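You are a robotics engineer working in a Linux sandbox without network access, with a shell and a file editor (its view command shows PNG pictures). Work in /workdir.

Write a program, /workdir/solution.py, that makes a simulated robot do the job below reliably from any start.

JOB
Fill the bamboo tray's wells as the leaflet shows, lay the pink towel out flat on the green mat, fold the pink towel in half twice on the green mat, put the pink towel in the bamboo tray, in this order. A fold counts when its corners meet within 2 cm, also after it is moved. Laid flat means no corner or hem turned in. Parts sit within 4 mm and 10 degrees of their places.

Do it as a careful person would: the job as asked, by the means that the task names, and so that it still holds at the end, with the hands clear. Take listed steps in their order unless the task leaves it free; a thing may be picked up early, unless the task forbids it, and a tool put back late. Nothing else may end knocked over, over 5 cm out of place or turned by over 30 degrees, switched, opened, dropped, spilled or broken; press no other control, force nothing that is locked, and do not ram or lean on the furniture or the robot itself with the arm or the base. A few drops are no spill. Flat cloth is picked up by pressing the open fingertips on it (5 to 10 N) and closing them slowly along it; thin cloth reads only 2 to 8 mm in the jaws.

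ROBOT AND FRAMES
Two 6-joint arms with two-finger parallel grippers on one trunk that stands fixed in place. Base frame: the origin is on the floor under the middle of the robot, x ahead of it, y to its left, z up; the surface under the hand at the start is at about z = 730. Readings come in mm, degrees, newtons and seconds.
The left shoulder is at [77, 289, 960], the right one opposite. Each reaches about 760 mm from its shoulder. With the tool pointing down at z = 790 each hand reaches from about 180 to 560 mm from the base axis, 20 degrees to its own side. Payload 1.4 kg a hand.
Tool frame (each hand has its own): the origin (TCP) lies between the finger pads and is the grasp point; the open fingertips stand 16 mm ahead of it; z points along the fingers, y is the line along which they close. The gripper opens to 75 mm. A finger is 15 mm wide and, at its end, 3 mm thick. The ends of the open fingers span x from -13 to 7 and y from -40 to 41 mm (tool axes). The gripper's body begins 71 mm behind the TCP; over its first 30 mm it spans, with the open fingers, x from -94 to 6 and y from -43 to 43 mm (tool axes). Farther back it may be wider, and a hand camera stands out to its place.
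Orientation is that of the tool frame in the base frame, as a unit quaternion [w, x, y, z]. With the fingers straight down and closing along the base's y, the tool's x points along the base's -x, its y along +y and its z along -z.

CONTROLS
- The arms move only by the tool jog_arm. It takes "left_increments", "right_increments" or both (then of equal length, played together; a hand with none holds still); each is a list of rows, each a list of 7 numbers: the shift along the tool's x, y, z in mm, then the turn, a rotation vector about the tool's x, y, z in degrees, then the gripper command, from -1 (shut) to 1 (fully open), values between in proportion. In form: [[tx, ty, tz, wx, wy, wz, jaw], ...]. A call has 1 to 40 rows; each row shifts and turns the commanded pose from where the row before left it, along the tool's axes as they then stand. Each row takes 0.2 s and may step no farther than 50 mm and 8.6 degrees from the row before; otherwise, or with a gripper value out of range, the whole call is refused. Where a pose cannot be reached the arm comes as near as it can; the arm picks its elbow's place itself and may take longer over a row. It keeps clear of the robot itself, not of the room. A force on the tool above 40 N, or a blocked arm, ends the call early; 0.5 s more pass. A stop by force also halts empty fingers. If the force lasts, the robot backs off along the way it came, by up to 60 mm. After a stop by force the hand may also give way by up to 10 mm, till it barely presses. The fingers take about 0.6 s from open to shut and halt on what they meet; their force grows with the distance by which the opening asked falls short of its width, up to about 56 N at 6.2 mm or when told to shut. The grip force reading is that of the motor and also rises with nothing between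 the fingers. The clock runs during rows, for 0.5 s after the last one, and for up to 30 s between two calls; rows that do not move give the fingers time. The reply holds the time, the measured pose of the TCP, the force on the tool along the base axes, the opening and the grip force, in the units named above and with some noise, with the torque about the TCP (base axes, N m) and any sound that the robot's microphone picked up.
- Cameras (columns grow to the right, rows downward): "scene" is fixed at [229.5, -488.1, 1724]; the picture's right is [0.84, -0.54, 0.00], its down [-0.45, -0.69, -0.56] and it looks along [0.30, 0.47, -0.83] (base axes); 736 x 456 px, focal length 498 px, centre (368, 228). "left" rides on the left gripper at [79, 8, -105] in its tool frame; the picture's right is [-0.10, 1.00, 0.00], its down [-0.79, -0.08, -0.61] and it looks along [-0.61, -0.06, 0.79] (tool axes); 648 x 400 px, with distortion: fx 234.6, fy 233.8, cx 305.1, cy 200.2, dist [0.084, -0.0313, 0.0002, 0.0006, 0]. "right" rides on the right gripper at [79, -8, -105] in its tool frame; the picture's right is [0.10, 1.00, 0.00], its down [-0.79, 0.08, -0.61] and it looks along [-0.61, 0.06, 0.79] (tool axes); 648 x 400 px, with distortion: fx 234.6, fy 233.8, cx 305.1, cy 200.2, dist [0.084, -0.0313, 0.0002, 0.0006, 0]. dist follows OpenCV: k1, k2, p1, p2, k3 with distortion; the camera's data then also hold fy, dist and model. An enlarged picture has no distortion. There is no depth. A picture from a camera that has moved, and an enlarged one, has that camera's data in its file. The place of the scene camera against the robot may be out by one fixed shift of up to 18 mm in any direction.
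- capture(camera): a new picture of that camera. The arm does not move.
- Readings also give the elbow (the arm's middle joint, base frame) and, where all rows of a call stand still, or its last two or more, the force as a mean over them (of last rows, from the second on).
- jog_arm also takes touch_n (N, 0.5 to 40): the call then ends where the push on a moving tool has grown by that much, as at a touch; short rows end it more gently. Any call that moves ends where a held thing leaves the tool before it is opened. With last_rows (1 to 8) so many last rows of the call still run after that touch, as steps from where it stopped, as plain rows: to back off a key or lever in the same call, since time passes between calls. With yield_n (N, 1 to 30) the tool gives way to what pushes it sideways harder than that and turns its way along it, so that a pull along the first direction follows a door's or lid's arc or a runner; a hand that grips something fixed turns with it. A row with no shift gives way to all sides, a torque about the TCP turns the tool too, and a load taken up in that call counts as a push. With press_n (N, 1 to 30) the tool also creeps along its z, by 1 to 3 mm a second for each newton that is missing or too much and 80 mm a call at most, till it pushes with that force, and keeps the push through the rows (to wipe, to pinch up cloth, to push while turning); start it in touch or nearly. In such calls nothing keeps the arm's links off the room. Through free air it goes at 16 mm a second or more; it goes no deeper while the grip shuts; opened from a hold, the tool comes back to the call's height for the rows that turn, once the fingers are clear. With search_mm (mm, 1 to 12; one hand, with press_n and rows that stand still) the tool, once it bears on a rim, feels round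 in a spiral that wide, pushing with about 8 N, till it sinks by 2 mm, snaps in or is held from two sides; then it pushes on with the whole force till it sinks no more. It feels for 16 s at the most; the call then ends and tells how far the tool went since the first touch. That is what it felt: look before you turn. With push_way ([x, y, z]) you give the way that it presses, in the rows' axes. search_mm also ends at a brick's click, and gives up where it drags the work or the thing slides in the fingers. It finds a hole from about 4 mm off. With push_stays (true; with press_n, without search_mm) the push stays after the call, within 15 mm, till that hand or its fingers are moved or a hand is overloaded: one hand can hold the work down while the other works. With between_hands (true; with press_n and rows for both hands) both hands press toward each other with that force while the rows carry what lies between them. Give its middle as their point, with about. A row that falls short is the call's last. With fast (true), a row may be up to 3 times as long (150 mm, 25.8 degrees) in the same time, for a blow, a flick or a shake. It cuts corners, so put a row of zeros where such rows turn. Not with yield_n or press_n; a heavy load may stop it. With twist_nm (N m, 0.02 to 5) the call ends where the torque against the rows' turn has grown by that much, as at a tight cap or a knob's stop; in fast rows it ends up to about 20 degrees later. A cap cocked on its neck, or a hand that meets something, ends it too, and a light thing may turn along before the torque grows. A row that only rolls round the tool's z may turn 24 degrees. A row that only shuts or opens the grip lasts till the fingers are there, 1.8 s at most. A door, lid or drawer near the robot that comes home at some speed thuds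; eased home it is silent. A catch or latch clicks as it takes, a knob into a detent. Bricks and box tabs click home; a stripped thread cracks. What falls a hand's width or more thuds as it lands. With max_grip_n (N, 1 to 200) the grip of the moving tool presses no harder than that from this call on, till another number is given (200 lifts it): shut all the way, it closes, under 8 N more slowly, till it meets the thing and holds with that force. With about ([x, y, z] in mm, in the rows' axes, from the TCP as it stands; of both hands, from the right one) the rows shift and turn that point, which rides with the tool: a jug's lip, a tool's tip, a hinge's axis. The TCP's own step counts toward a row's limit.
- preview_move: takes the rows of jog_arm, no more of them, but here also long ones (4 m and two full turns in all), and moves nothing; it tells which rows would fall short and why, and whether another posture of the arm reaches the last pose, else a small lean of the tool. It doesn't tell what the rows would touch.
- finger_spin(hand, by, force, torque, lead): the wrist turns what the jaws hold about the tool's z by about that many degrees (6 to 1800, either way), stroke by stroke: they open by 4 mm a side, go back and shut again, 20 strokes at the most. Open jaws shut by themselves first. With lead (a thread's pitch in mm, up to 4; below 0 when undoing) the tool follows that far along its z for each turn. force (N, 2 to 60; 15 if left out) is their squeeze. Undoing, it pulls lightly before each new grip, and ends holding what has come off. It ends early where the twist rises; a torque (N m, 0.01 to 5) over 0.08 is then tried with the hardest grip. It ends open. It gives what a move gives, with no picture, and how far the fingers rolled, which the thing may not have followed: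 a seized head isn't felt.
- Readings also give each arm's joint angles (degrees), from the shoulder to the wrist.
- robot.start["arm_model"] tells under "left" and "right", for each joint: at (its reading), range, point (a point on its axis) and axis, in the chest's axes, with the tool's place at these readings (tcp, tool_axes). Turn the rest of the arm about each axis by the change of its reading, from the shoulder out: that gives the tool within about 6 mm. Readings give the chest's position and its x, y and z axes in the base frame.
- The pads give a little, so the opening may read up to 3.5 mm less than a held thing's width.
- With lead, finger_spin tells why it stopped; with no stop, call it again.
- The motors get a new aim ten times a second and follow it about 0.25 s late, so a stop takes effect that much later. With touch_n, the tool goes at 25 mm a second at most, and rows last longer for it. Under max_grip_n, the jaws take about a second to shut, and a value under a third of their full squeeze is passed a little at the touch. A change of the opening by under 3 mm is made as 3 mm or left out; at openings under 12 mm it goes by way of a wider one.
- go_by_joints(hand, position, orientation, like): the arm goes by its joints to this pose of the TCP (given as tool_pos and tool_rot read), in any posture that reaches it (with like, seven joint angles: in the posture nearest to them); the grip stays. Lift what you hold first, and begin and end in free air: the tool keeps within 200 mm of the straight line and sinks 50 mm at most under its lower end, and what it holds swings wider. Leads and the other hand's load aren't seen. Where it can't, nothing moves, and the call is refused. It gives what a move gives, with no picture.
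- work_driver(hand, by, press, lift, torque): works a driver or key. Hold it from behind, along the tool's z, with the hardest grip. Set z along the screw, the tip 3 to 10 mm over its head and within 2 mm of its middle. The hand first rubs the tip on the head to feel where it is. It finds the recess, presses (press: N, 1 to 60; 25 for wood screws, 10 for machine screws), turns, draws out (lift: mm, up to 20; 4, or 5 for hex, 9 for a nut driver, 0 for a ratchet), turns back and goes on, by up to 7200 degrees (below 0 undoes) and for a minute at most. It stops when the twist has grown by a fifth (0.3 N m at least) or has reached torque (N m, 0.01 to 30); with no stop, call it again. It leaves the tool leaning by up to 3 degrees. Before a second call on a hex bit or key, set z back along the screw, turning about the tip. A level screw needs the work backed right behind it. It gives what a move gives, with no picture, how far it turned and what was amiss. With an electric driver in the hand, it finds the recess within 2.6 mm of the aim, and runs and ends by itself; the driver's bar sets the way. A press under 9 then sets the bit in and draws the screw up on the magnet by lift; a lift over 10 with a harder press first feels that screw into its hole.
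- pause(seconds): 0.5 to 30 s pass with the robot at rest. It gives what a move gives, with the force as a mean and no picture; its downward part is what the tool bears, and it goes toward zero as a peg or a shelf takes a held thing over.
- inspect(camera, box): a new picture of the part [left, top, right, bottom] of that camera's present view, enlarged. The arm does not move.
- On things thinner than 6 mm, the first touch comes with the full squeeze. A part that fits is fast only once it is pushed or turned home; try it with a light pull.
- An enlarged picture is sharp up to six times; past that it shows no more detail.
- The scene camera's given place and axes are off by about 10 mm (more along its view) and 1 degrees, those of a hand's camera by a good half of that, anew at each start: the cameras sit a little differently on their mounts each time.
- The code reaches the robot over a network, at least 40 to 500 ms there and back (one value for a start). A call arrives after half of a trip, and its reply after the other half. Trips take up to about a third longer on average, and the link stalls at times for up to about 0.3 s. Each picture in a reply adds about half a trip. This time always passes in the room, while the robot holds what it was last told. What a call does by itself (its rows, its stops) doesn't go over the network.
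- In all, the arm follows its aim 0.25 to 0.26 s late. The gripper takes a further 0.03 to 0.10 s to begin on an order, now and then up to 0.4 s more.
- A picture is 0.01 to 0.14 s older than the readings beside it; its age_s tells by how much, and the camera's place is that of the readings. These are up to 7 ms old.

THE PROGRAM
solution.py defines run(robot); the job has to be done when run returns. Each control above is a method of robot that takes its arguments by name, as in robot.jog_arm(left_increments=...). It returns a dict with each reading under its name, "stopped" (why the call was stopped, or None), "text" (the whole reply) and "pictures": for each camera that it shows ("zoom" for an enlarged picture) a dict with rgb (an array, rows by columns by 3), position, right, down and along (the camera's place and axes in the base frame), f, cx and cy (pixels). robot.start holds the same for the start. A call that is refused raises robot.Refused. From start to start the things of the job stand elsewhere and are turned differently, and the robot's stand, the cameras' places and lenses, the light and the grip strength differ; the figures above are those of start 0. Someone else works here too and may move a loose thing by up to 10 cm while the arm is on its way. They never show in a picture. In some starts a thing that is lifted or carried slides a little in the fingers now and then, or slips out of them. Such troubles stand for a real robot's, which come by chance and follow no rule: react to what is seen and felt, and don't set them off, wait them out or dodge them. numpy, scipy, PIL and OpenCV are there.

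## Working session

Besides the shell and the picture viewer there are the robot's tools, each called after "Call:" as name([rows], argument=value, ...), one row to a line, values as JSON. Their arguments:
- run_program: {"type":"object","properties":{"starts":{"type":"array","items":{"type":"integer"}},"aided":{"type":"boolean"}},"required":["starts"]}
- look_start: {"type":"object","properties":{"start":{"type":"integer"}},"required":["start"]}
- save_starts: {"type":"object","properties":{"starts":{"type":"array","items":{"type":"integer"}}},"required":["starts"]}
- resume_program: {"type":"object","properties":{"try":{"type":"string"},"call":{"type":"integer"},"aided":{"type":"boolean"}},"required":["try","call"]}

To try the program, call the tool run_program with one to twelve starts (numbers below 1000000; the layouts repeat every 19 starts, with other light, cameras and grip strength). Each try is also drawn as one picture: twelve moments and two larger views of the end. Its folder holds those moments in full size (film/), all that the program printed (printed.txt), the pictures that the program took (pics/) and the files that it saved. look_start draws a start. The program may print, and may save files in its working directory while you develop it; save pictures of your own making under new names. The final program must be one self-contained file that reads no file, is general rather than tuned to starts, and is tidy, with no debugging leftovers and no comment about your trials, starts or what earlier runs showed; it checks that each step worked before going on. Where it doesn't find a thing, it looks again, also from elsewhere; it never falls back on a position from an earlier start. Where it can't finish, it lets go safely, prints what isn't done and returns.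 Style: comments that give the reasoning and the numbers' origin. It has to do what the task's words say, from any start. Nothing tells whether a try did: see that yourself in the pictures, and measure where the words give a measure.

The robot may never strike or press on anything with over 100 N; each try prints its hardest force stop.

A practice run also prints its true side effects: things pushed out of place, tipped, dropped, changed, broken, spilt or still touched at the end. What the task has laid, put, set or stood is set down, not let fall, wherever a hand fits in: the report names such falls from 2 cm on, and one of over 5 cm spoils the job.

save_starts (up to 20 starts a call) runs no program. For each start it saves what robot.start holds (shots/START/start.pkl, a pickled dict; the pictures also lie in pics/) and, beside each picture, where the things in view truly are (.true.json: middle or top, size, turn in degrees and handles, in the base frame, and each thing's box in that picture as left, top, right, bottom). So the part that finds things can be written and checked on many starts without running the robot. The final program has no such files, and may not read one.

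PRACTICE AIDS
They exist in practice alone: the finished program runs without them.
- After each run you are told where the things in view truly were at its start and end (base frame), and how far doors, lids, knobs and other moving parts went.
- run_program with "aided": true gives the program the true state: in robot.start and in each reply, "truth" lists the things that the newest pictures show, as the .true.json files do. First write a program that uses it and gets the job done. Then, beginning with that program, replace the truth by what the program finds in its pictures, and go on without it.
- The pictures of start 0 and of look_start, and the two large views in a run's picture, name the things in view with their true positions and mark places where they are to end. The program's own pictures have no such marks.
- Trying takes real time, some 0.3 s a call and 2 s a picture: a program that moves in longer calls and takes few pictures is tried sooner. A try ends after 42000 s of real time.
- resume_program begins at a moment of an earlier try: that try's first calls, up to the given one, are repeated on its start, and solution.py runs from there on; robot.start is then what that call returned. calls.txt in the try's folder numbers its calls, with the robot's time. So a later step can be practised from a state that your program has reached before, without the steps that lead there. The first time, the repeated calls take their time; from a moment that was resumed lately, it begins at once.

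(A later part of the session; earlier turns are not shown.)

```bash
cd /workdir && cat p6_cloth.py
```

```text
# ---------------------------------------------------------------------------------------------
# Handling cloth. Places here are those of the point between the fingertips.
# ---------------------------------------------------------------------------------------------

TIP = vec(-3, 0, TIP_AHEAD)  # the middle of the fingers' ends, in tool axes
LEANS = sorted(np.arange(-40, 76, 2.5), key=abs)
HOVER = 100.0  # over the mat, and so over the parts in their wells


def tip_pose(point, axes):
    return point - axes @ TIP, axes


def tip_of(rig, hand):
    place, axes = rig.pose(hand)
    return place + axes @ TIP


def within_reach(rig, hand, point, axes):
    """The pose with the fingertips at the point, leaned away from the shoulder or toward it, and
    if need be turned, no more than the arm needs."""
    best = -3, None  # the joints' limits and the margins allow for that much
    for swing, angle in itertools.product((0, -15, 15, -30, 30), LEANS):
        pose = tip_pose(point, leaning(turn(Z * swing) @ axes, point - ARM_BASE[hand], angle))
        best = max(best, (rig.room(hand, *pose), pose), key=lambda option: option[0])
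        if best[0] > 1:
            break
    if best[1] is None:
        note("unreachable", hand, point, bearing(-axes[:, 0]))  # DEV
        raise Trouble(f"the towel's way is out of the {hand} arm's reach")
    return best[1]


def carry(rig, paths, speed, **options):
    """Leads fingertips through (point, axes) waypoints. Cloth does not mind how the hand leans,
    so the axes give way wherever the arm could not follow otherwise."""
    keys = {hand: [(tip_of(rig, hand), rig.pose(hand)[1]), *path] for hand, path in paths.items()}
    legs = np.max([[length(b[0] - a[0]) for a, b in zip(path, path[1:])]
                   for path in keys.values()], 0)
    poses = {hand: [within_reach(rig, hand, a + part * (b - a),
                                 a_axes @ turn(part * turn_vector(a_axes.T @ b_axes)))
                    for (a, a_axes), (b, b_axes), leg in zip(path, path[1:], legs)
                    for part in np.linspace(0, 1, 2 + int(leg / 50))[1:]]
             for hand, path in keys.items()}
    return rig.move(poses, speed, **options)


def holds_cloth(rig, *hands):
    """Empty jaws read 0 mm; a single hem in them reads 2 mm."""
    return all(1 < rig.width[hand] < 20 for hand in hands)


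def bring(rig, paths, speed, **options):
    """carry() for hands that hold the towel. True if they arrived and still hold it."""
    return carry(rig, paths, speed, **options) and holds_cloth(rig, *paths)


def raise_cloth(rig, hands, height):
    """Lifts what has just been pinched. Pressing leaves the command a degree or two off the hand,
    which would throw a long call off by a centimetre; this short one brings the two together."""
    return bring(rig, {hand: [(at_height(tip_of(rig, hand), MAT_Z + height), rig.pose(hand)[1])]
                       for hand in hands}, 70)


def let_go(rig, hands, opening=44):
    """Opens slowly and draws the fingers out along their length, so that the pinched ridge can
    unroll behind them; then rises clear."""
    rig.grip({hand: np.linspace(0, opening, 4)[1:].clip(min(rig.width[hand], opening)) for hand in hands})
    back = {hand: tip_of(rig, hand) - 45 * rig.pose(hand)[1][:, 2] + 15 * Z for hand in hands}
    carry(rig, {hand: [(back[hand], rig.pose(hand)[1])] for hand in hands}, 60)
    carry(rig, {hand: [(back[hand] + 75 * Z, rig.pose(hand)[1])] for hand in hands}, 150)


Pinch = collections.namedtuple("Pinch", "cost hand point axes")


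def plan_pinch(rig, hand, point, heading, leeway=0, pitch=0, lean=0 * Z):
    """The tool axes nearest to this heading and pitch with which the hand can pinch at the point;
    the cost is how many degrees off they are, and infinite if there are none. Both fingertips
    must bear, so the hand is only rolled by what `lean` (degrees along a way) asks for."""
    options = [(abs(swing) * 0.6 + abs(tilt - pitch), swing, tilt)
               for swing in range(-leeway, leeway + 1, 10) for tilt in range(-30, 41, 5)]
    for cost, swing, tilt in sorted(options):
        axes = leaning(attitude(heading + swing, tilt), lean, length(lean))
        if all(rig.room(hand, *tip_pose(at_height(point, MAT_Z + up), axes)) > 1 for up in (5, HOVER)):
            return Pinch(cost, hand, at_height(point, MAT_Z), axes)
    return Pinch(math.inf, hand, point, None)


def pinch(rig, cloth, plan, opening, force, radius, aim=lambda picture, point: (point, 0)):
    """Looks from close by whether the towel still lies as it did within `radius` of the planned
    point, presses the open fingertips on it and closes them slowly along it. `aim` may take a
    better point, and a turn of the hand, from that picture. True if the jaws then hold cloth."""
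    _, hand, point, axes = plan
    rig.travel({hand: tip_pose(point + HOVER * Z, axes)}, {hand: FULL_OPENING}, rest=2)
    picture = rig.look(hand)
    shift = cloth.shift_seen(picture, point, radius)
    if shift is None:
        return False
    point, swing = aim(picture, point + shift)
    if rig.room(hand, *tip_pose(point + 5 * Z, turn(Z * swing) @ axes)) > -1:
        axes = turn(Z * swing) @ axes
    # A finger's end reaches 10 mm to either side of its middle, so pitch makes one edge lower.
    above = tip_pose(point + (18 + 10 * abs(axes[2, 0]) + opening / 2 * abs(axes[2, 1])) * Z, axes)
    rig.move({hand: [above]}, 120, {hand: opening})
    rig.settle({hand: above}, within=1.5, tries=2)
    dev_pinch(rig, hand, "above", point)  # DEV
    for _ in range(4):  # friction can slow the creep, so it goes on till the hand sinks no more
        before = tip_of(rig, hand)[2]
        press_down(rig, hand, force, [opening] * 8)
        if tip_of(rig, hand)[2] > before - 1.5 or tip_of(rig, hand)[2] < MAT_Z + 2:
            break
    dev_pinch(rig, hand, "pressed", point)  # DEV
    # The ridge collapsing between the fingers can pass for a thing lost, which ends the call.
    openings = np.linspace(opening, 0, 9)[1:]
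    while len(openings) and not press_down(rig, hand, force, openings):
        openings = openings[1:][openings[1:] < rig.width[hand] - 2]
    dev_pinch(rig, hand, "shut", point)  # DEV
    return holds_cloth(rig, hand)


def release(rig):
    """Ends a move that has not gone as planned: whatever is still held is lowered to the mat, and
    the hands let go and rise clear."""
    holding = [hand for hand in HANDS if holds_cloth(rig, hand)]
    if any(tip_of(rig, hand)[2] > MAT_Z + 45 for hand in holding):
        carry(rig, {hand: [(at_height(tip_of(rig, hand), MAT_Z + 40),
                            attitude(bearing(-rig.pose(hand)[1][:, 0])))] for hand in holding}, 100)
    low = [hand for hand in HANDS if rig.width[hand] < 20 or tip_of(rig, hand)[2] < MAT_Z + 80]
    if low:
        let_go(rig, low)


# ---------------------------------------------------------------------------------------------
# Laying the towel out. The work frame has its origin under the middle of the flat towel's near
# hem, and the mat's axes.
# ---------------------------------------------------------------------------------------------

def tray_gap(rig, points):
    """The least distance of the points from the tray, in plan."""
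    return length(np.maximum(abs(from_base(rig.calibration.tray, points)[:, :2]) - TRAY_HALF, 0)).min()


def footprint(work):
    return to_base(work, [(u, v, MAT_Z) for u in np.linspace(0, TOWEL_SHORT, 7)
                          for v in np.linspace(-TOWEL_LONG / 2, TOWEL_LONG / 2, 7)])


def work_frame(rig):
    """The near hem lies 25 mm inside the mat, and no nearer than x = 258, where a hand's camera
    would meet the robot's beam. With the middle at y = 145 the left hand reaches the towel's right
    end to fold it and the right hand its middle to take it away; the tray may force it leftward."""
    mat = rig.calibration.mat
    u, v, _ = from_base(mat, (258, 145, 0))
    for v in np.arange(min(v, MAT_HALF[1] - 235), MAT_HALF[1] - 225, 5):
        work = to_base(mat, (max(u, 25 - MAT_HALF[0]), v, 0)) + mat[2] * Z
        if tray_gap(rig, footprint(work)) > 15:
            break
    return work


def plan_tip(rig, hand, tip, outward):
    """A heap's tip is pinched across its bisector, with the hand facing `outward` or the heap; in
    the latter case it is pitched forward, to keep the fingers' sloping backs off the heap."""
    return plan_pinch(rig, hand, tip.point + 22 * tip.inward,
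                      bearing(tip.inward) + 180 * outward, 80, 0 if outward else 20)


def pinch_tip(rig, cloth, tip, plan):
    """A tip that slips from between the fingers is tried again farther in, with a wider bite."""
    return any(pinch(rig, cloth, plan._replace(point=plan.point + more * tip.inward), 40 + 2 * more, 8, 60)
               for more in (0, 8))


def plan_hem_end(rig, hand, cloth, tip, way, outward):
    """The end of a hem that runs that way from the tip is pinched with the jaws closing along the
    hem, 30 mm from the corner. Squeezed on the bias, the weave would shear instead of rising."""
    way = max([unit(way), *tip.sides], key=lambda side: side @ unit(way) + 0.06 * (side @ unit(way) < 0.9999))
    inside = np.cross(way, Z) * SIDE[hand] * (1 if outward else -1)
    a, b = ((cloth.outline[length(cloth.outline - tip.point) < 70] - tip.point) @ axis for axis in (way, inside))
    a, b = a.min() + 32, min(b[abs(a - a.min() - 32) < 15], default=0)
    # Pitched forward, a fingertip bears on its rear edge, 10 mm behind its middle.
    return plan_pinch(rig, hand, tip.point + a * way + (b + (8 if outward else 18)) * inside,
                      bearing(inside) + 180 * outward, 30, 15)


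def tow_goal(rig, hand, start, work, side):
    """Where a corner is towed to: along the near hem's place to the left (side 1) or the right,
    by 340 mm if the mat, the tray and the arm's reach allow."""
    goals = to_base(work, [(max(40, 293 - work[0]), side * v, MAT_Z) for v in range(100, 340, 10)])
    for goal, farther in zip(goals, goals[1:]):
        if (length(goal - start) > 340 or tray_gap(rig, [farther]) < 35
                or abs(from_base(rig.calibration.mat, farther)[1]) > MAT_HALF[1] - 30
                or length((farther - ARM_BASE[hand])[:2]) > 500):
            break
    return goal


def tow(rig, hand, goal, work):
    """Draws a held corner low over the mat and leaves it at the goal. That pulls the heap out and
    straightens the hem from this corner to the next."""
    start, side = tip_of(rig, hand), np.sign(from_base(work, goal)[1])
    axes = attitude(work[2] - side * (90 if side == SIDE[hand] else 35), 15)
    # Bowing toward the robot, the way draws the heap's far end into reach.
    bend = vec(goal[0], (start[1] + goal[1]) / 2, MAT_Z + 70)
    if bring(rig, {hand: [(bend, axes), (goal + 45 * Z - 25 * side * Y, axes), (goal + 12 * Z, axes)]},
             130, rest=1):
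        let_go(rig, [hand], 36)


def spread(rig, work, outward):
    """Lifts the towel by the held ends of a long hem and lays it down with the same face up,
    dragging it a little so that it comes to lie smooth. The hem that is held ends as the far one
    if the hands face `outward`."""
    def way(*stages):
        # The hem is taut at this span: at each end 42 mm of it are in the jaws or beyond them.
        return {hand: [(to_base(work, (TOWEL_SHORT + 25 - u if outward else u, SIDE[hand] * (TOWEL_LONG / 2 - 42), MAT_Z + z)),
                        attitude(work[2], 15, SIDE[hand] * roll)) for u, z, roll in stages] for hand in HANDS}

    # The hanging hem is to touch down 50 mm beyond its place, if the leaflet leaves room for that.
    far = TOWEL_SHORT + 50
    if rig.leaflet is not None and not outward:
        foot = from_base(work, to_base(rig.leaflet, [(0, v, 0) for v in np.linspace(-1, 1, 15) * LEAFLET_HALF]))
        far = max(TOWEL_SHORT, min([far] + [u - 25 for u, v, _ in foot if abs(v) < TOWEL_LONG / 2 + 30]))
    if (raise_cloth(rig, HANDS, 50)
            and bring(rig, way((170, TOWEL_SHORT + 35, 0), (far, TOWEL_SHORT + 20, 0)), 130, rest=2)
            and dev_span(rig, "hang")  # DEV
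            and bring(rig, way((far - 50, 245, 0), (110, 110, 0), (45, 42, 12), (15, 16, 18)), 130, rest=1)):
        dev_span(rig, "laid")  # DEV
        return let_go(rig, HANDS, 40)
    # If one corner has slipped out, the other is towed aside, so that it does not end in a heap.
    for hand in HANDS:
        if holds_cloth(rig, hand) and not holds_cloth(rig, other(hand)):
            rig.travel({other(hand): rest_pose(other(hand))})
            tow(rig, hand, tow_goal(rig, hand, at_height(work, MAT_Z), work, SIDE[hand]), work)


def lay_out(rig, cloth, work, tried):
    """One move toward a flat towel: both hands spread it if they can take the ends of a long hem;
    otherwise one hand tows the tip that is most like a corner. `tried` holds the places pinched so
    far: they are avoided, and the more there are, the less likely a hem will do."""
    def staleness(*tips):
        return 12 * sum(length(tip.point - point) < 50 for tip in tips for point in tried)

    hems, options = long_hems(cloth), []
    for score, *tips in hems[:4]:
        way = tips[0].point - tips[1].point
        score -= staleness(*tips)
        if score > max(-45 - 8 * len(tried), hems[0][0] - 70) and length(way) > 320 and abs(bearing(way) - 90) < 70:
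            outward = np.cross(way, cloth.outline.mean(0) - tips[1].point)[2] > 0
            plans = [plan_hem_end(rig, hand, cloth, tip, -SIDE[hand] * way, outward) for hand, tip in zip(HANDS, tips)]
            note("PAIR", score, *[tip.point for tip in tips], outward, [p.cost for p in plans])  # DEV
            cost = sum(plan.cost for plan in plans)
            if cost < 110:
                options.append((cost / 2 - score, tips, plans, outward))
    if options:
        _, tips, plans, outward = min(options, key=lambda option: option[0])
        tried += [tip.point for tip in tips]
        rig.travel({"right": rest_pose("right")})
        if all(any(pinch(rig, cloth, plan, opening, 8, 70) for opening in (44, 54)) for plan in plans):
            spread(rig, work, outward)
        return
    # A corner is sharp and sticks far out. It should go a long way, and away from the heap.
    for tip, (hand, side) in itertools.product(cloth.tips(), (("right", -1), ("left", -1), ("left", 1))):
        goal = tow_goal(rig, hand, tip.point, work, side)
        cost = (tip.blunt + staleness(tip) - length(cloth.outline - tip.point).max()
                + max(0, 340 - length(goal - tip.point))**2 / 300 + 25 * (hand == "left") + 25 * (side > 0)
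                - 70 * unit(goal - tip.point) @ unit(tip.point - cloth.outline.mean(0)))
        if not near_other(hand, tip.point):
            options += [(cost + plan.cost / 2, tip, plan, goal)
                        for plan in (plan_tip(rig, hand, tip, outward) for outward in (False, True))]
    cost, tip, plan, goal = min(options, key=lambda option: option[0], default=[math.inf] * 4)
    if cost == math.inf:
        raise Trouble("no hand can reach a corner of the towel")
    note("TOW", plan.hand, plan.point, goal, bearing(-plan.axes[:, 0]))  # DEV
    tried.append(tip.point)
    rig.travel({other(plan.hand): rest_pose(other(plan.hand))})
    if pinch_tip(rig, cloth, tip, plan) and raise_cloth(rig, [plan.hand], 40):
        tow(rig, plan.hand, goal, work)


# ---------------------------------------------------------------------------------------------
# Folding it and putting it away
# ---------------------------------------------------------------------------------------------

# In the second fold the outer layer goes the longer way round, by pi times a layer's thickness, or
# 19 mm. So that the two pairs of corners share that, the first fold sets its top layer about 8 mm
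# to the left: the jaws close askew by this many degrees, and so join the halves that far apart.
SKEW = 5


def fold_along(rig, cloth, sheet, work):
    """The first fold. Each hand pinches the middle of a short hem; lifted, the halves hang side by
    side, and they are laid down away from the robot. False if the hands cannot reach the hems."""
    def middle(picture, point):
        """An error here counts twice in the fold, so the hem is measured again from close by."""
        ends = [hem_seen(picture, rig.calibration.mat, point, side * sheet.across, 8) for side in (1, -1)]
        note("HEM", [end and (end[0] - point) @ sheet.across for end in ends])  # DEV
        whole = all(ends) and abs(length(ends[0][0] - ends[1][0]) - TOWEL_SHORT) < 16
        return (ends[0][0] + ends[1][0]) / 2 if whole else point, 0

    plans = [plan_pinch(rig, hand, end - 14 * SIDE[hand] * sheet.along, bearing(-SIDE[hand] * sheet.along) + SKEW)
             for hand, end in zip(HANDS, sheet.corners.mean(1)[::-1])]
    if max(plan.cost for plan in plans) == math.inf:
        return False
    rig.travel({"right": rest_pose("right")})
    if all(pinch(rig, cloth, plan, 50, 8, 260, middle) for plan in plans):
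        span = length((tip_of(rig, "left") - tip_of(rig, "right"))[:2])

        def way(*stages):
            return {hand: [(to_base(work, (u, SIDE[hand] * span / 2, MAT_Z + z)),
                            leaning(attitude(work[2] - 90 * SIDE[hand]), -toward(work[2]), lean))
                           for u, z, lean in stages] for hand in HANDS}

        # The hems graze the mat at first, so that they trail instead of curling under. The top
        # layer is on the inside of the bend at the jaws and gains 9 mm there; leaning lessens that.
        if (raise_cloth(rig, HANDS, 40) and raise_cloth(rig, HANDS, 160)
                and bring(rig, way((-30, 155, 0)), 110, rest=3)
                and dev_hang(rig)  # DEV
                and bring(rig, way((-15, 136, 0), (60, 105, 5), (105, 62, 18), (132, 37, 28), (150, 17, 32)), 110, rest=1)):
            dev_f1(rig, "down")  # DEV
            let_go(rig, HANDS, 40)
    return True


# The pinch for the second fold: its distance from the strip's end and from its open side, and the
# opening. The outer fingertip just bears on the hems. Ten millimetres farther in, the flap beyond
# the jaws would be too heavy to unroll when it is let go.
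FLAP_INSET, FLAP_SIDE, FLAP_OPENING = 30, 60, 54


def fold_across(rig, cloth, strip):
    """The second fold. The left hand pinches a ridge across both layers at the strip's right end
    and turns that end over onto the left one. False if it cannot reach."""
    def inside(corner, hem, inset):
        return corner + FLAP_SIDE * hem + inset * np.cross(Z, hem)

    def aim(picture, point):
        corner, hem = corner_seen(picture, mat, strip.corners[0, 0] + point - plan.point, -strip.along, hems[0])
        note("AIM", (inside(corner, hem, FLAP_INSET) - point) @ np.stack([strip.along, strip.across]).T, wrap(bearing(hem) - bearing(hems[0])))  # DEV
        return inside(corner, hem, FLAP_INSET), wrap(bearing(hem) - bearing(hems[0]))

    # The strip is a little bowed, so each end is reckoned from its own hem.
    mat, hems = rig.calibration.mat, unit(strip.corners[:, 1] - strip.corners[:, 0])
    plan = plan_pinch(rig, "left", inside(strip.corners[0, 0], hems[0], FLAP_INSET), bearing(hems[0]))
    if plan.cost == math.inf:
        return False
    rig.travel({"right": rest_pose("right")})
    if not pinch(rig, cloth, plan, FLAP_OPENING, 10, 200, aim):
        return True
    start, axes = at_height(tip_of(rig, "left"), MAT_Z), rig.pose("left")[1]

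    def way(corner, hem, *stages):
        """Let go, the ridge and the flap beyond it unroll by their length less what has slipped
        under the fingertips. The farther the hand leans over, the less the two layers part in doing
        so; 55 degrees is all that the gripper's body allows at the table."""
        goal = inside(corner, hem, 11.5 - FLAP_INSET - FLAP_OPENING / 2)
        return [(start + part * (goal - start) + z * Z, leaning(attitude(bearing(heading)), np.cross(heading, Z), lean))
                for part, z, lean in stages for heading in [(1 - part) * -axes[:, 0] + part * hem]]

    # The pinch and the turning drag the strip by about 15 mm, so its left end is measured when the
    # hand is nearly there.
    corner = strip.corners[1, 0] + start - plan.point - 15 * strip.along
    if not (bring(rig, {"left": [(start + 12 * strip.along + 35 * Z, axes)]}, 70)
            and bring(rig, {"left": way(corner, hems[1], (0.2, 88, 16), (0.45, 110, 38), (0.75, 82, 55),
                                        (0.9, 52, 55), (0.99, 36, 55))}, 100, rest=2)):
        return True
    guess = corner  # DEV
    corner, hem = corner_seen(rig.look("left"), mat, corner, strip.along, hems[1])
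    dev_end(rig, strip, guess, corner, wrap(bearing(hem) - bearing(hems[1])))  # DEV
    down, = way(corner, hem, (1, 23, 55))
    if bring(rig, {"left": [down]}, 40, rest=1):
        rig.settle({"left": within_reach(rig, "left", *down)}, 2, 2)
        note("W", rig.width["left"], tip_of(rig, "left") - down[0]); dev_look(rig, "down", strip.along)  # DEV
        let_go(rig, ["left"])
        dev_look(rig, "unrolled", strip.along)  # DEV
        dev_views(rig, "left", corner, np.cross(Z, hem))  # DEV
    return True


# The packet is pinched this far off its middle, toward the side with the four corners; any farther
# from the jaws, the lowest of them would droop and be turned under when it is laid down.
OFF_MIDDLE = 16


def plan_packet(rig, hems, along):
    """The packet is taken by its four hems, which keeps its corners together; by its crease it
    would fan open. One fingertip bears on top of it and the other, by a lean of 12 degrees, on the
    mat 5 mm before the hems. Gives the pinch, and the headings of the packet, hems first, as it
    lies and as it is to lie in the tray; they count on from each other the way the wrist can turn."""
    point, tray, options = hems - 32 * along + OFF_MIDDLE * np.cross(Z, along), rig.calibration.tray, []
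    for side, end in itertools.product((90, -90), (90, -90)):
        plans, headings = [], []
        for at, angle in ((point, bearing(along)), (to_base(tray, (0, -26, 0)), tray[2] + end)):
            plans.append(plan_pinch(rig, "right", at, angle + side, lean=-12 * toward(angle)))
            radial = bearing(at - ARM_BASE["right"])
            headings.append(radial + wrap(angle + side - radial) - side)
        # The crease, which is let down first, had better hang at the end away from the parts.
        options.append((plans[0].cost + min(plans[1].cost, 60) / 2 + 20 * (end < 0), plans[0], side, *headings))
    return min(options, key=lambda option: option[0])[1:]


def slide_packet(rig, packet, work):
    """The left hand presses its open fingertips on the packet and slides it within the right hand's
    reach, turning it till its hems face that arm. Cloth clings to cloth more than to the mat, so the
    layers move as one, except that the top one gives way toward the crease. So the packet never
    goes crease first: it goes sideways from the table's edge, turns, and only then goes right."""
    turned = wrap(-135 - bearing(packet.along))
    for y in range(130, 300, 15):
        way = vec(work[0] + 150, y, MAT_Z) - packet.middle
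        stages = [(packet.middle + way * (ramp(part, 0, 0.4), ramp(part, 0.4, 1), 0), part * turned)
                  for part in np.linspace(0, 1, 6)]
        if tray_gap(rig, np.vstack([circle(place, 130, 16)[:, 0] for place, _ in stages])) > 5:
            break

    def poses(heading, z):
        return [tip_pose(place + z * Z, attitude(heading + angle)) for place, angle in stages]

    heading = max(range(-180, 180, 15), key=lambda h: min(rig.room("left", *pose) for pose in poses(h, 15)))
    rig.travel({"left": poses(heading, HOVER)[0], "right": rest_pose("right")}, {"left": FULL_OPENING})
    rig.move({"left": poses(heading, 4 * LAYER + 10)[:1]}, 120)
    press_down(rig, "left", 3, [FULL_OPENING] * 8)
    note("SLIDE", stages[-1], heading, tip_of(rig, "left"))  # DEV
    rig.move({"left": poses(heading, tip_of(rig, "left")[2] - MAT_Z)[1:]}, 130, press_n=3)
    note("SLID", tip_of(rig, "left"), rig.reply["left_ft_force"])  # DEV
    rig.shift({"left": 90 * Z}, 120)
    return stages[-1][0], turn(Z * turned) @ packet.along


def carry_packet(rig, cloth, packet, plan, side, first, last):
    """Lifts the packet till it hangs clear of the parts, and lays it into the tray crease first."""
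    def stage(crease, heading, ahead, z):
        return (at_height(crease + ahead * toward(heading) + OFF_MIDDLE * toward(heading + 90), MAT_Z + z),
                leaning(attitude(heading + side), -toward(heading), 12))

    # Four layers in a ridge read 11 to 13 mm; with less, the lowest has been left behind.
    rig.travel({"left": rest_pose("left")})
    dev_quad("before", packet.along)  # DEV
    if not (pinch(rig, cloth, plan, 74, 8, 200) and rig.width["right"] > 9 and raise_cloth(rig, ["right"], 35)):
        return packet.middle, packet.along
    # The middle of the tray's floor is at v = -26. The fingertips end 155 mm from the crease.
    goal = to_base(rig.calibration.tray, (0, -26, MAT_Z))
    start, end = packet.corners[0].mean(0), goal - 106 * toward(last)
    way = [stage(start, first, 140, 90), stage(start, first, 90, 155), stage(start, first, 50, 215)]
    way += [stage(start + part * (end - start), first + part * (last - first), 50 * (1 - part), 240)
            for part in (0.2, 0.4, 0.6, 0.8, 1)]
    if (bring(rig, {"right": way}, 130, rest=3)
            and bring(rig, {"right": [stage(end, last, ahead, z) for ahead, z in
                                      ((10, 175), (40, 140), (85, 105), (133, 60), (155, 27))]}, 100, rest=1)):
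        note("W", rig.width["right"])  # DEV
        let_go(rig, ["right"], 54)
        dev_look(rig, "free", toward(last), "right")  # DEV
        dev_views(rig, "right", None, toward(last))  # DEV
    return goal, toward(last)


def in_tray(rig, cloth):
    u, v, _ = from_base(rig.calibration.tray, cloth.outline).T
    note("INTRAY", u.min(), u.max(), v.min(), v.max())  # DEV
    return max(abs(u).max() - TRAY_HALF[0], -v.min() - TRAY_HALF[1], v.max() - RACK_FROM_V - 10) < 20


def put_away(rig, cloth, packet, work):
    """Takes the packet into the tray, or else within reach of the hand that can. Gives where its
    middle is then, and the way from its crease to its hems."""
    plan, *headings = plan_packet(rig, packet.corners[1].mean(0), packet.along)
    note("PUT", plan.cost, *headings)  # DEV
    if plan.cost > 20:
        return slide_packet(rig, packet, work)
    return carry_packet(rig, cloth, packet, plan, *headings)


def fold_towel(rig, expected, stop=4, moves=12):
    """Lays the towel out, folds it twice and puts it in the tray. It is looked at after every move,
    and its outline tells whether to go on, to try that move again, or to begin anew."""
    # Bounds of the long and the short sides and of a corner's gap after each step. A fold that is
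    # 2 cm off makes the outline 1 cm larger.
    shapes = (((390, 430), (258, 290), 13), ((395, 430), (122, 156), 18), ((185, 240), (122, 175), 30))
    done, way, tried = 0, Y, []
    for hand in HANDS:  # told only to shut, the jaws often halt on the ridge with a fifth of that
        rig.grip({hand: FULL_OPENING}, max_grip_n=50)
    for _ in range(moves):
        cloth = see_towel(rig, expected, 2**min(done, 2))
        sheet, work = Sheet(cloth, way), work_frame(rig)
        dev_sheet(rig, done, cloth, sheet)  # DEV
        if done == 3:
            view_tray(rig)
            if in_tray(rig, cloth):
                return
        if done < 3 and sheet.measures(*shapes[done]):
            done += 1
        elif done and not sheet.measures(*shapes[done - 1]):
            done = 0
        if done >= stop: return  # DEV
        expected, way = footprint(work), Y
        try:
            if done == 3:
                middle, way = put_away(rig, cloth, sheet, work)
                expected = circle(middle, 130, 12)[:, 0]
            elif done == 2 and fold_across(rig, cloth, sheet):
                expected = circle(sheet.middle + 100 * sheet.along, 130, 12)[:, 0]
            elif done == 1 and fold_along(rig, cloth, sheet, work):
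                expected = expected[:28] + 25 * toward(work[2])
            else:
                done = 0
                lay_out(rig, cloth, work, tried)
        except Trouble as trouble:  # the next look shows what has come of it
            note("TROUBLE", trouble)  # DEV
            pass
        release(rig)
    raise Trouble("the towel does not come to lie as it should")
```

```bash
cd /workdir && cat p5_towel.py && cat exphead.py devhead.py
```

```text
# ---------------------------------------------------------------------------------------------
# Seeing the towel
# ---------------------------------------------------------------------------------------------

TOWEL_LONG, TOWEL_SHORT = 418.0, 276.0  # measured on the towel lying flat
LAYER = 6.0  # what each layer adds to the folded towel's height

Tip = collections.namedtuple("Tip", "index point inward angle blunt sides square")


def sort_cloth(picture, points, mat):
    """Masks of the points that show the towel's pink, bare ground, glare on the mat (which only
    the towel is bright enough for), and anything at all."""
    view = picture.colours(points) * ~behind_beam(points, picture.place)[..., None]
    u, v, _ = from_base(mat, points).transpose(2, 0, 1)
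    glare = ((view[..., 0] > 240) & (view[..., 2] >= view[..., 1])
             & (in_box(u, v, MAT_HALF[0] - 15, MAT_HALF[1] - 15) > 0))
    pale = ndimage.binary_erosion((is_pale(view) > 0.7) & (is_pink(view) < 0.1) & ~glare,
                                  iterations=2)  # blurred edges are pale too, but thin
    bare = (is_mat(view) > 0.6) | (is_wood(view) > 0.8) | pale
    return np.array([is_pink(view) > 0.3, bare, glare, view.max(-1) > 8])


def hem_seen(picture, mat, point, outward, spread):
    """Where a picture from close by shows the towel to end `outward` of a point on it, and which
    way is truly outward there. A line is fitted to its edge over `spread` mm to either side; where
    that edge is hidden, the result is None."""
    sideways, aside, steps = np.cross(Z, outward), np.linspace(-spread, spread, 15), np.arange(0, 170, 0.5)
    points = at_height(point, MAT_Z + LAYER - 1) + aside[:, None, None] * sideways + steps[:, None] * outward
    pink, bare, glare, seen = sort_cloth(picture, points, mat)
    cloth, beyond = (ndimage.binary_opening(mask, np.ones((1, 5))) for mask in (pink | glare, bare))
    ends = (steps * (cloth & (beyond.cumsum(1) == 0))).max(1)
    # What follows the edge may be too shadowed to tell, but it must not be the hand itself.
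    clear = (ends > 0) & (seen & (abs(steps - ends[:, None] - 6) < 3)).any(1)
    if clear.sum() < 8:
        return None
    slope, distance = stats.theilslopes(ends[clear], aside[clear], method="joint")[:2]
    return point + distance * outward, unit(outward - slope * sideways)


def corner_seen(picture, mat, corner, outward, hem):
    """Measures a corner that is known to about a centimetre. Its hem runs the way `hem` and faces
    `outward`. Gives the corner and that way anew, or as they were if an edge is hidden."""
    end = hem_seen(picture, mat, corner - 20 * outward + 45 * hem, outward, 32)
    side = hem_seen(picture, mat, corner - 20 * outward + 28 * hem, -hem, 8)
    if end is None or side is None or end[1] @ outward < 0.95:
        return corner, hem
    hem = unit(hem - (hem @ end[1]) * end[1])
    return end[0] + (side[0] - end[0]) @ hem * hem, hem


def evenly(line, step):
    """A closed line, smoothed a little and with its points `step` apart."""
    line = ndimage.gaussian_filter1d(line, 1.0, axis=0, mode="wrap")
    line = np.vstack([line, line[:1]])
    along = np.r_[0, np.cumsum(length(np.diff(line, axis=0)))]
    return np.stack([np.interp(np.arange(0, along[-1], step), along, k) for k in line.T], 1)


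class Cloth:
    """The towel's footprint at the height z: what some picture shows pink and none shows bare,
    so that several views carve away what a heap's height adds to each."""

    def __init__(self, pictures, mat, z):
        plan = Plan(mat[:2] - (350, 490), mat[:2] + (350, 490), 2)
        points = plan.points(z)
        pink, bare, glare, seen = np.any([sort_cloth(p, points, mat) for p in pictures], 0)
        labels, count = ndimage.label(ndimage.binary_opening((pink | glare) & ~bare, np.ones((3, 3))))
        self.area, self.z, self.mat = 0.0, z, mat.copy()
        if not count:
            return
        mask = labels == 1 + np.argmax(ndimage.sum(pink, labels, range(1, count + 1)))
        mask = ndimage.binary_fill_holes(ndimage.binary_closing(mask, np.ones((3, 3))))
        contour = max(cv2.findContours(np.uint8(mask), cv2.RETR_EXTERNAL, cv2.CHAIN_APPROX_NONE)[0],
                      key=len)[:, 0]
        self.area = mask.sum() * plan.cell**2
        self.whole = (ndimage.binary_dilation(mask, iterations=3) & ~mask & ~seen).sum() < 12
        self.outline = evenly(points[contour[:, 1], contour[:, 0]], 2.0)

    def tips(self):
        """Where the outline comes to a point, judged over 30 mm to either side. `blunt` is the
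        angle over 10 mm: about 110 degrees for a true corner, and more for a rounded fold."""
        line = self.outline
        before, after, *close = (unit(np.roll(line, k, 0) - line) for k in (15, -15, 5, -5))
        inward = unit(before + after)
        angle, blunt = (np.degrees(np.arccos(np.clip((a * b).sum(1), -1, 1)))
                        for a, b in ((before, after), close))
        blunt = ndimage.minimum_filter1d(blunt, 5, mode="wrap")
        winding = np.cross(line, np.roll(line, -1, 0))[:, 2].sum()
        angle[np.cross(after, before)[:, 2] * winding < 0] = 180  # a notch is no tip
        sharpest = (angle == ndimage.minimum_filter1d(angle, 21, mode="wrap")) & (angle < 140)
        tips = []
        for k in np.flatnonzero(sharpest):
            # A corner that lies out has two straight hems, 80 mm long at least, at a right angle.
            hems = [line.take(k + way * np.arange(5, 41), 0, mode="wrap") for way in (-1, 1)]
            sides = [unit(hem[-1] - hem[0]) for hem in hems]
            bow = max(abs(np.cross(hem - hem[0], side)[:, 2]).max() for hem, side in zip(hems, sides))
            square = ramp(abs(sides[0] @ sides[1]), 0.4, 0.15) * ramp(bow, 8, 3)
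            tips.append(Tip(k, line[k], inward[k], angle[k], blunt[k], sides, square))
        return tips

    def shift_seen(self, picture, point, radius, expected=0 * Z):
        """How far off a picture from close by shows the outline around a point to be, the nearest
        parts counting most; None if no shift within 25 mm of the expected one makes it fit."""
        plan, most = Plan(point[:2] - radius, point[:2] + radius + 0.5, 1), 25
        pink, bare, _, _ = sort_cloth(picture, plan.points(self.z), self.mat)
        votes = (1.0 * pink - bare) / (1 + (2.5 * length(plan.xy - point[:2]) / radius) ** 4)
        inside = np.full(np.array(votes.shape) + 2 * most, -1, np.float32)
        cv2.fillPoly(inside, [np.int32(((self.outline + expected)[:, :2] - plan.low + most)[:, ::-1].round())], 1)
        misfit = (abs(votes).sum() - cv2.matchTemplate(inside, np.float32(votes), cv2.TM_CCORR)) / 2
        shifts = most - np.indices(misfit.shape).transpose(1, 2, 0)
        best = np.unravel_index(np.argmin(misfit + min(4, radius / 20) * length(shifts)), misfit.shape)
        note("shift", shifts[best], misfit[best] / radius, abs(votes).sum() / radius**2)  # DEV
        fits = misfit[best] < 14 * radius and abs(shifts[best]).max() < most
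        return vec(*shifts[best], 0) + expected if fits else None


class Sheet:
    """The four sides that fit a Cloth's outline best; dragging bows a hem by a centimetre, so
    long sides are parabolas. `along` is the direction of the longer two that is nearest to a given
    way; `across` points to the right of it. corners[a][b] is at the end -along (a = 0) or +along
    (a = 1), and on the side -across or +across."""

    def __init__(self, cloth, way):
        _, (first, second), angle = cv2.minAreaRect(np.float32(cloth.outline[:, :2]))
        along = toward(angle + 90 * (second > first))
        along *= 1 if along @ way > 0 else -1
        axes = np.stack([along, np.cross(along, Z)])
        local = cloth.outline @ axes.T
        low, high = local.min(0), local.max(0)
        local, half = (local - (low + high) / 2), (high - low) / 2
        nearest = np.argmin(half - abs(local), 1)
        sides, self.waviness = {}, 0.0
        for k, side in itertools.product((0, 1), (0, 1)):
            some = local[(nearest == k) & ((local[:, k] > 0) == side) & (abs(local[:, 1 - k]) < half[1 - k] - 20)]
            sides[k, side] = np.poly1d(np.polyfit(some[:, 1 - k], some[:, k], 1 + (half[1 - k] > 120))
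                                       if len(some) > 10 else 0)
            self.waviness = max([self.waviness, *abs(sides[k, side](some[:, 1 - k]) - some[:, k])])
        self.corners = np.zeros((2, 2, 3))
        for a, b in itertools.product((0, 1), (0, 1)):
            meet = vec(0, 0)
            for k in (0, 1) * 3:
                meet[k] = np.clip(sides[k, (a, b)[k]](meet[1 - k]), -half[k] - 30, half[k] + 30)
            self.corners[a, b] = ((low + high) / 2 + meet) @ axes + MAT_Z * Z
        self.middle = self.corners.mean((0, 1))
        self.lengths = length(self.corners[1] - self.corners[0])
        self.widths = length(self.corners[:, 1] - self.corners[:, 0])
        self.along = unit((self.corners[1] - self.corners[0]).sum(0))
        self.across = np.cross(self.along, Z)
        # A corner that is turned in leaves a gap between the outline and where its sides meet.
        self.gaps = length((cloth.outline[:, None, None] - self.corners)[..., :2]).min(0)

    def measures(self, lengths, widths, gap):
        """Whether both long and both short sides lie within these bounds and no corner is missing."""
        return (all(lengths[0] < side < lengths[1] for side in self.lengths)
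                and all(widths[0] < side < widths[1] for side in self.widths)
                and max(self.gaps.max(), self.waviness) < gap)


def long_hems(cloth):
    """Pairs of tips, the left one first, by how likely they are the ends of a long hem: about as
    far apart as that hem is long, with the outline running straight from one to the other, and
    best of all square corners whose sides point at each other. A likely pair scores over -50."""
    def likelihood(pair):
        way = pair[0].point - pair[1].point
        first, last = sorted(tip.index for tip in pair)
        aside = np.roll(abs(np.cross(cloth.outline - pair[0].point, unit(way))[:, 2]), -first)
        bow = min(aside[:last - first].max(), aside[last - first:].max())
        score = -max(0.7 * (TOWEL_LONG - 10 - length(way)), 2.5 * (length(way) - TOWEL_LONG - 10), 0)
        score -= 1.5 * max(bow - 20, 0)
        for tip in pair:
            aligned = max(abs(side @ unit(way)) for side in tip.sides)
            score += 40 * tip.square * ramp(aligned, 0.85, 0.97) - max(tip.angle - 100, 0) / 2
        return score

    pairs = itertools.combinations(sorted(cloth.tips(), key=lambda tip: -tip.point[1]), 2)
    return sorted(((likelihood(pair), *pair) for pair in pairs), key=lambda entry: -entry[0])


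def see_towel(rig, expected, layers=1):
    """Looks at the towel where it is expected, from at least two sides and until all of its
    outline has been seen. If it is not there, the whole mat is searched."""
    mat, pictures = rig.calibration.mat, []
    thirds = [to_base(mat, [(u - 60, v + dv, MAT_Z) for u in (-200, 0, 150) for dv in (-150, 150)])
              for v in (250, -250, 0)]
    for _ in range(7):
        pictures.append(look_over(rig, expected, pictures))
        cloth = Cloth(pictures, rig.calibration.mat, MAT_Z + min(layers * LAYER - 1, 16))
        if cloth.area > 0.08 * TOWEL_LONG * TOWEL_SHORT:
            expected = cloth.outline[::15]
            if cloth.whole and len(pictures) >= 2 + (layers == 1 and cloth.area < 0.4 * TOWEL_LONG * TOWEL_SHORT):
                keep("cloth", pictures[-1], outline=cloth.outline, tips=[tuple(t)[1:] for t in cloth.tips()], area=cloth.area)  # DEV
                return cloth
        elif thirds:
            expected = thirds.pop(0)
    raise Trouble("the towel cannot be seen whole")
def corners(): return truth('pink towel','own_corners')
def tw(tag):
    if not _D['truth']: return
    C=corners(); note('TOWEL',tag,C.round().astype(int).tolist(),truth('pink towel','lies_open'),'top',truth('pink towel','top_z'),'sides',[int(length(C[i]-C[(i+1)%4])) for i in range(4)],[int(length(C[i]-C[i+2])) for i in range(2)])
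def shot(rig,tag,P=None,rad=330):
    scene(rig,tag,corners().mean(0) if P is None else P,rad); tw(tag)
def ccal(rig): return to_base(rig.calibration.mat,corners()-at_height(truth('green mat','top'),0))
def own(rig,hand,tag): keep(tag,rig.snap(hand,(145,50,465,250)))
def park(rig,h): rig.travel({h:mirrored(h,(330,300,1230),0,45,0)})
NAMES=['base coat bottle','colour coat bottle','gloss coat bottle','nail oil bottle','sanding block']
USE_TRUTH=[False]
def dev_in_tray(rig,name):
    """true place of a thing, carried over to the calibration's frame by way of the tray"""
    T=truth('bamboo tray'); tp=vec(T[0],T[1],float(truth('bamboo tray','yaw')))
    for t in _D['truth']:
        if t['name']=='bamboo tray' and 'centre' in t: tp[2]=t['yaw']
    return to_base(rig.calibration.tray,from_base(tp,truth(name)))
def dev_spots(rig,spots,first=0):
    if not _D['truth'] or any(truth(n) is None for n in NAMES): return spots
    tr=[dev_in_tray(rig,n)-37*Z for n in NAMES[first:first+len(spots)]]
    note('SPOTERR',[((f-t)[:2].round().astype(int).tolist(),round(float(s),2)) for (f,s),t in zip(spots,tr)])
    return [(at_height(t,ground_at(rig.calibration.tray,t)),1) for t in tr] if USE_TRUTH[0] else spots
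def dev_held(rig,held,tag,number=None,look=False):
    f=held.foot(); s=''; t=''
    if number is not None: s=(f-well_of(rig.calibration,number))@turn(Z*rig.calibration.tray[2])
    if look and _D['truth']:
        n=NAMES[PARTS.index(held.part)]
        t=('true centre-model',(dev_in_tray(rig,n)-37*Z-f)@rig.pose(held.hand)[1],'tilt',truth(n,'tilt'))
    note('HELD',tag,'w',rig.width[held.hand],held.foot_in_tool if tag=='gripped' else s,'F',rig.reply.get(held.hand+'_ft_force'),*t)
def variant(**d):
    L=open('/workdir/queue.txt').read().strip().split('\n'); open('/workdir/queue.txt','w').write('\n'.join(L[1:]))
    v=eval('dict('+L[0]+')'); note('VAR',v); d.update(v); return type('V',(),d)
def old(rig): rig.calibration.empty_wells=set(range(5)); rig.standing=[(0,0,*TRAY_HALF)]
def quad(tag,ref=0,order=(0,3,2,1),way=Y):
    """corners from bottom to top: (along way, across, height)"""
    C=corners(); s=np.cross(way,Z); P=C[:,:2]; mx=max(length(P[i]-P[j]) for i in range(4) for j in range(4))
    note('Q',tag,*[(int(round((C[k]-C[ref])@way)),int(round((C[k]-C[ref])@s)),int(C[k][2]-730)) for k in order],'max',int(round(mx)),'ref',C[ref][:2].round())
def dev_quad(tag,way):
    if not _D['truth']: return
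    C=corners(); o=np.argsort(C[:,2]); s=np.cross(way,Z); P=C[:,:2]; mx=max(length(P[i]-P[j]) for i in range(4) for j in range(4))
    note('Q',tag,*[(int(round((C[k]-C[o[0]])@way)),int(round((C[k]-C[o[0]])@s)),int(C[k][2]-730)) for k in o],'max',int(round(mx)))
def dev_pinch(rig,hand,tag,p):
    s=''
    if tag!='pressed': keep(tag,rig.snap(hand),tip=tip_of(rig,hand),width=rig.width[hand])
    if _D['truth'] and tag!='above':
        C=ccal(rig); t=tip_of(rig,hand); A=rig.pose(hand)[1]; h=unit(at_height(-A[:,0],0))
        for k in np.argsort(length(C-t))[:2]:
            if length(C[k]-t)<170: s+=f' c{k}'+str(vec((C[k]-t)@h,(C[k]-t)@np.cross(Z,h),C[k][2]-730).round())
    if tag!='above': note('PINCH',hand,tag,tip_of(rig,hand)-p,'w',rig.width[hand],s)
def dev_hang(rig):
    for hand in HANDS:
        keep('hang',rig.snap(hand),tip=tip_of(rig,hand),width=rig.width[hand])
    if not _D['truth']: return True
    for hand in HANDS:
        C=ccal(rig); t=tip_of(rig,hand)
        note('HANG',hand,*[f'c{k}'+str((C[k]-t).round())+f' {length(C[k]-t):.0f}' for k in np.argsort(length(C-t))[:2]])
    return True
def dev_sheet(rig,done,cloth,sh):
    note('SHEET',done,'area',int(cloth.area/1000),'L',sh.lengths.round(),'W',sh.widths.round(),'gaps',sh.gaps.ravel().round(),'wav',round(float(sh.waviness),1),'mid',sh.middle[:2].round(),'dir',round(bearing(sh.along)))
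    if not _D['truth']: return
    tw('seen'); C=corners()
    if done==1:
        for k in np.argsort(C[:,2])[:4]:
            j=min((j for j in range(4) if j!=k),key=lambda j:length(C[j]-C[k]))
            if (C[j][2],j)>(C[k][2],k): note('F1',round(float((C[j]-C[k])@sh.along)),round(float((C[j]-C[k])@sh.across)))
    if done>=2: dev_quad('seen',sh.along)
def dev_look(rig,tag,along,hand='left'):
    if _D['truth']: keep(tag,rig.snap(hand),tip=tip_of(rig,hand),width=rig.width[hand]); dev_quad(tag,along)
def dev_end(rig,strip,guess,seen,swing):
    if not _D['truth']: return
    C=ccal(rig); A=np.stack([strip.along,strip.across]).T; _KEPT[-1].update(tag='end',tip=tip_of(rig,'left'),width=rig.width['left'])
    note('END','seen-guess',(seen-guess)@A,'swing',swing,'true-seen',[((C[k]-seen)@A).round() for k in np.argsort(C[:,2])[:2]])
def qpinch(rig,hand,point,axes,opening,force):
    rig.travel({hand: tip_pose(point + 60 * Z, axes)}, {hand: opening})
    above = tip_pose(point + (18 + 10 * abs(axes[2, 0]) + opening / 2 * abs(axes[2, 1])) * Z, axes)
    rig.move({hand: [above]}, 120, {hand: opening}); rig.settle({hand: above}, within=1.5, tries=2)
    for _ in range(4):
        before = tip_of(rig, hand)[2]
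        press_down(rig, hand, force, [opening] * 8)
        if tip_of(rig, hand)[2] > before - 1.5 or tip_of(rig, hand)[2] < MAT_Z + 2: break
    openings = np.linspace(opening, 0, 9)[1:]
    while len(openings) and not press_down(rig, hand, force, openings):
        openings = openings[1:][openings[1:] < rig.width[hand] - 2]
def dev_regrip(rig,hand,force):
    g=lambda:(rig.width[hand],rig.reply[hand+'_gripper_force'])
    if rig.width[hand]<1 or g()[1]>30: return
    a=g(); rig.grip({hand:0},max_grip_n=45); b=g(); c=None
    if b[1]<30:
        rig.grip({hand:0},max_grip_n=200); press_down(rig,hand,force,[14,0,0]); c=g()
    note('REGRIP',a,b,c)
def dev_fold(rig,tag):
    if not _D['truth']: return True
    C=ccal(rig); s=''
    for h in HANDS:
        t=tip_of(rig,h); ks=[k for k in range(4) if (C[k][1]>C[:,1].mean())==(h=='left')]
        if tag=='hang': _D[h]=sorted(ks,key=lambda k:length(C[k]-t))
        a,b=_D[h]; s+=f' | {h[0]} w{rig.width[h]} '+(f'held{(C[a]-t).round()} ' if tag in('hang','down') else '')+(f'top-bot {(C[a]-C[b])[:2].round()} z{C[a][2]-730:.0f},{C[b][2]-730:.0f}' if tag in('down','free') else f'low{(C[b]-730*Z).round()}')
    note('FOLD',tag,s)
    if hasattr(rig,'scene0') and tag in _D.get('show',()): scene(rig,tag,at_height(C.mean(0),780),300)
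    return True
def dev_below(rig,below):
    if _D['truth']: note('BELOW',*[None if below[h] is None else (below[h]-ccal(rig)[_D[h][1]]).round() for h in HANDS])
def dev_span(rig,tag):
    note('SPAN',tag,length(tip_of(rig,'left')-tip_of(rig,'right')),*[(rig.width[h],rig.reply[h+'_gripper_force'],rig.reply[h+'_ft_force'][1]) for h in HANDS]); tw(tag); return True
def dev_f1(rig,tag):
    note('LEAN',*[round(float(np.degrees(np.arcsin(-rig.pose(h)[1][0,2])))) for h in HANDS])

def eye_pose(rig,hand,eye,target):
    m,ma=rig.calibration.camera_in_tool(hand); best=None
    for h,p,r in itertools.product(range(-180,180,15),range(-30,51,10),(0,-20,20,-40,40)):
        A=attitude(h,p,r); P=eye-A@m; l=(target-eye)@A@ma
        if l[2]<=0: continue
        ac,dn=l[0]/l[2],l[1]/l[2]
        if abs(ac)>0.8 or not -0.6<dn<-0.25 or (P+A@TIP)[2]<MAT_Z+45: continue
        c=abs(ac)*30+abs(p)/2+abs(r)/2+abs(wrap(h-bearing(-rig.pose(hand)[1][:,0])))/10
        if (best is None or c<best[0]) and rig.room(hand,P,A)>1: best=c,P,A
    return best and best[1:]
def dev_views(rig,hand,corner,along):
    if not _D['truth']: return
    corner=at_height(ccal(rig).mean(0),MAT_Z+12); across=np.cross(along,Z); d=0.8*along-0.6*across
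    for tag,out,up in (('T',30,230),('B',190,220)):
        pose=eye_pose(rig,hand,corner+out*d+up*Z,corner)
        if pose is None: note('noview',tag); continue
        rig.travel({hand:pose},{hand:75},rest=2)
        p=rig.look(hand); _KEPT[-1].update(tag='v'+tag,along=along)
        pts=[corner+a*along+b*across+z*Z for a in(-60,35) for b in(-35,60) for z in(-12,20)]
        rig.close_up(p,pts,2); _KEPT[-1].update(tag='z'+tag,along=along)
def last_cloth(run,call,rig):
    K=_pk.load(open(f'/workdir/runs/{run}/kept.pkl','rb')); d=[k for k in K if k['tag']=='cloth' and k['n']<=call][-1]
    c=Cloth.__new__(Cloth); c.outline=d['outline']; c.area=d['area']; c.z=d['outline'][0,2]; c.mat=rig.calibration.mat.copy(); return c
def layers(): 
    if 'order' not in _D: _D['order']=np.argsort(corners()[:,2])
    return _D['order']
def lq(tag,way):
    C=corners(); o=layers(); s=np.cross(way,Z); P=C[:,:2]; mx=max(length(P[i]-P[j]) for i in range(4) for j in range(4))
    note('Q',tag,*[(int(round((C[k]-C[o[0]])@way)),int(round((C[k]-C[o[0]])@s)),int(C[k][2]-730)) for k in o],'max',int(round(mx)))

import random as _rnd
SKEW=_rnd.SystemRandom().choice((0,5)); note('VAR skew',SKEW)
import pickle as _pk, time as _time, os as _os, traceback as _tb, copy as _copy
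import numpy as _np
_np.set_printoptions(suppress=True, linewidth=200, precision=1)
_LOG=open('log.txt','w'); _KEPT=[]; _STATES={}; _D={'n':0,'t':0,'truth':None,'rig':None,'t0':_time.time()}
def note(*a):
    _LOG.write(f"#{_D['n']} {_D['t']:.0f}s "+' '.join(str(round(x,1)) if isinstance(x,float) else str(x) for x in a)+'\n'); _LOG.flush()
def keep(tag,picture,**extra):
    d={k:v for k,v in picture.__dict__.items() if k!='rgb'}
    d.update(extra); d.update(tag=tag,n=_D['n'],truth=_D['truth'],rgb=picture.rgb.round().astype('uint8'))
    import cv2
    d['rgb']=cv2.imencode('.png',d['rgb'])[1]
    if _D['rig'] is not None: d['state']=_D['rig'].calibration.state.copy()
    _KEPT.append(d)
def truth(name,key='centre'):
    for t in _D['truth'] or []:
        if t['name']==name and key in t: return _np.array(t[key])
class Proxy:
    def __init__(s,robot): s._r=robot; s.start=robot.start; s.Refused=robot.Refused; _D['truth']=robot.start.get('truth')
    def __getattr__(s,name):
        f=getattr(s._r,name)
        def call(**k):
            if _D['rig'] is not None:
                _STATES[_D['n']]=_copy.deepcopy({a:b for a,b in _D['rig'].__dict__.items() if a not in('robot','reply','calibration')}|{'cal':_D['rig'].calibration.__dict__})
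            _D['n']+=1; r=f(**k); _D['t']=r.get('t',_D['t'])
            if r.get('truth'):
                old={(t['name'],'centre' in t):t for t in _D['truth'] or []}; old.update({(t['name'],'centre' in t):t for t in r['truth']}); _D['truth']=list(old.values())
            if name not in('capture','inspect'):
                extra=[l[:170] for l in r['text'].split('\n') if not l.startswith(('left_','right_','chest','t:','right joints','left joints'))]
                hs=[h for h in('left','right') if h+'_increments' in k]
                note('  jog',len(k.get(hs[0]+'_increments')) if hs else name,{a:b for a,b in k.items() if 'incr' not in a} or '',*[f"{h[0]} {r[h+'_tool_pos']} F{r[h+'_ft_force']} w{r[h+'_width']} g{r[h+'_gripper_force']}" for h in hs],extra or '')
            return r
        return call
def scene(rig,tag='scene',P=None,rad=300):
    if P is None: d=rig.robot.capture(camera='scene')['pictures']['scene']; rig.scene0={k:v for k,v in d.items() if k!='rgb'}
    else:
        c=rig.scene0; dd=_np.array(P,float)-c['position']; z=dd@c['along']; u=c['cx']+c['f']*(dd@c['right'])/z; v=c['cy']+c['f']*(dd@c['down'])/z; r=c['f']*rad/z
        u=min(max(u,20),716); v=min(max(v,20),436)
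        d=rig.robot.inspect(camera='scene',box=[int(x) for x in(max(0,u-r),max(0,v-r*.62),min(736,u+r),min(456,v+r*.62))])['pictures']['zoom']
    keep(tag,Picture(d))
def make_rig(robot,resume=None):
    robot=Proxy(robot)
    if resume is None:
        rig=Rig(robot); rig.scene0={k:v for k,v in robot.start['pictures']['scene'].items() if k!='rgb'}
    else:
        st=_pk.load(open(f'/workdir/runs/{resume[0]}/states.pkl','rb'))[resume[1]]
        rig=Rig.__new__(Rig); rig.calibration=Calibration.__new__(Calibration); rig.calibration.__dict__.update(st.pop('cal')); rig.__dict__.update(st); rig.robot=robot; _D['n']=resume[1]
        rig._read(robot.start); rig.aim=dict(rig.joints)
    _D['rig']=rig; return rig
def finish():
    if _D['rig'] is not None: _STATES[_D['n']]=_copy.deepcopy({a:b for a,b in _D['rig'].__dict__.items() if a not in('robot','reply','calibration')}|{'cal':_D['rig'].calibration.__dict__})
    note('real time',_time.time()-_D['t0']); _pk.dump(_KEPT,open('kept.pkl','wb')); _pk.dump(_STATES,open('states.pkl','wb'))
```

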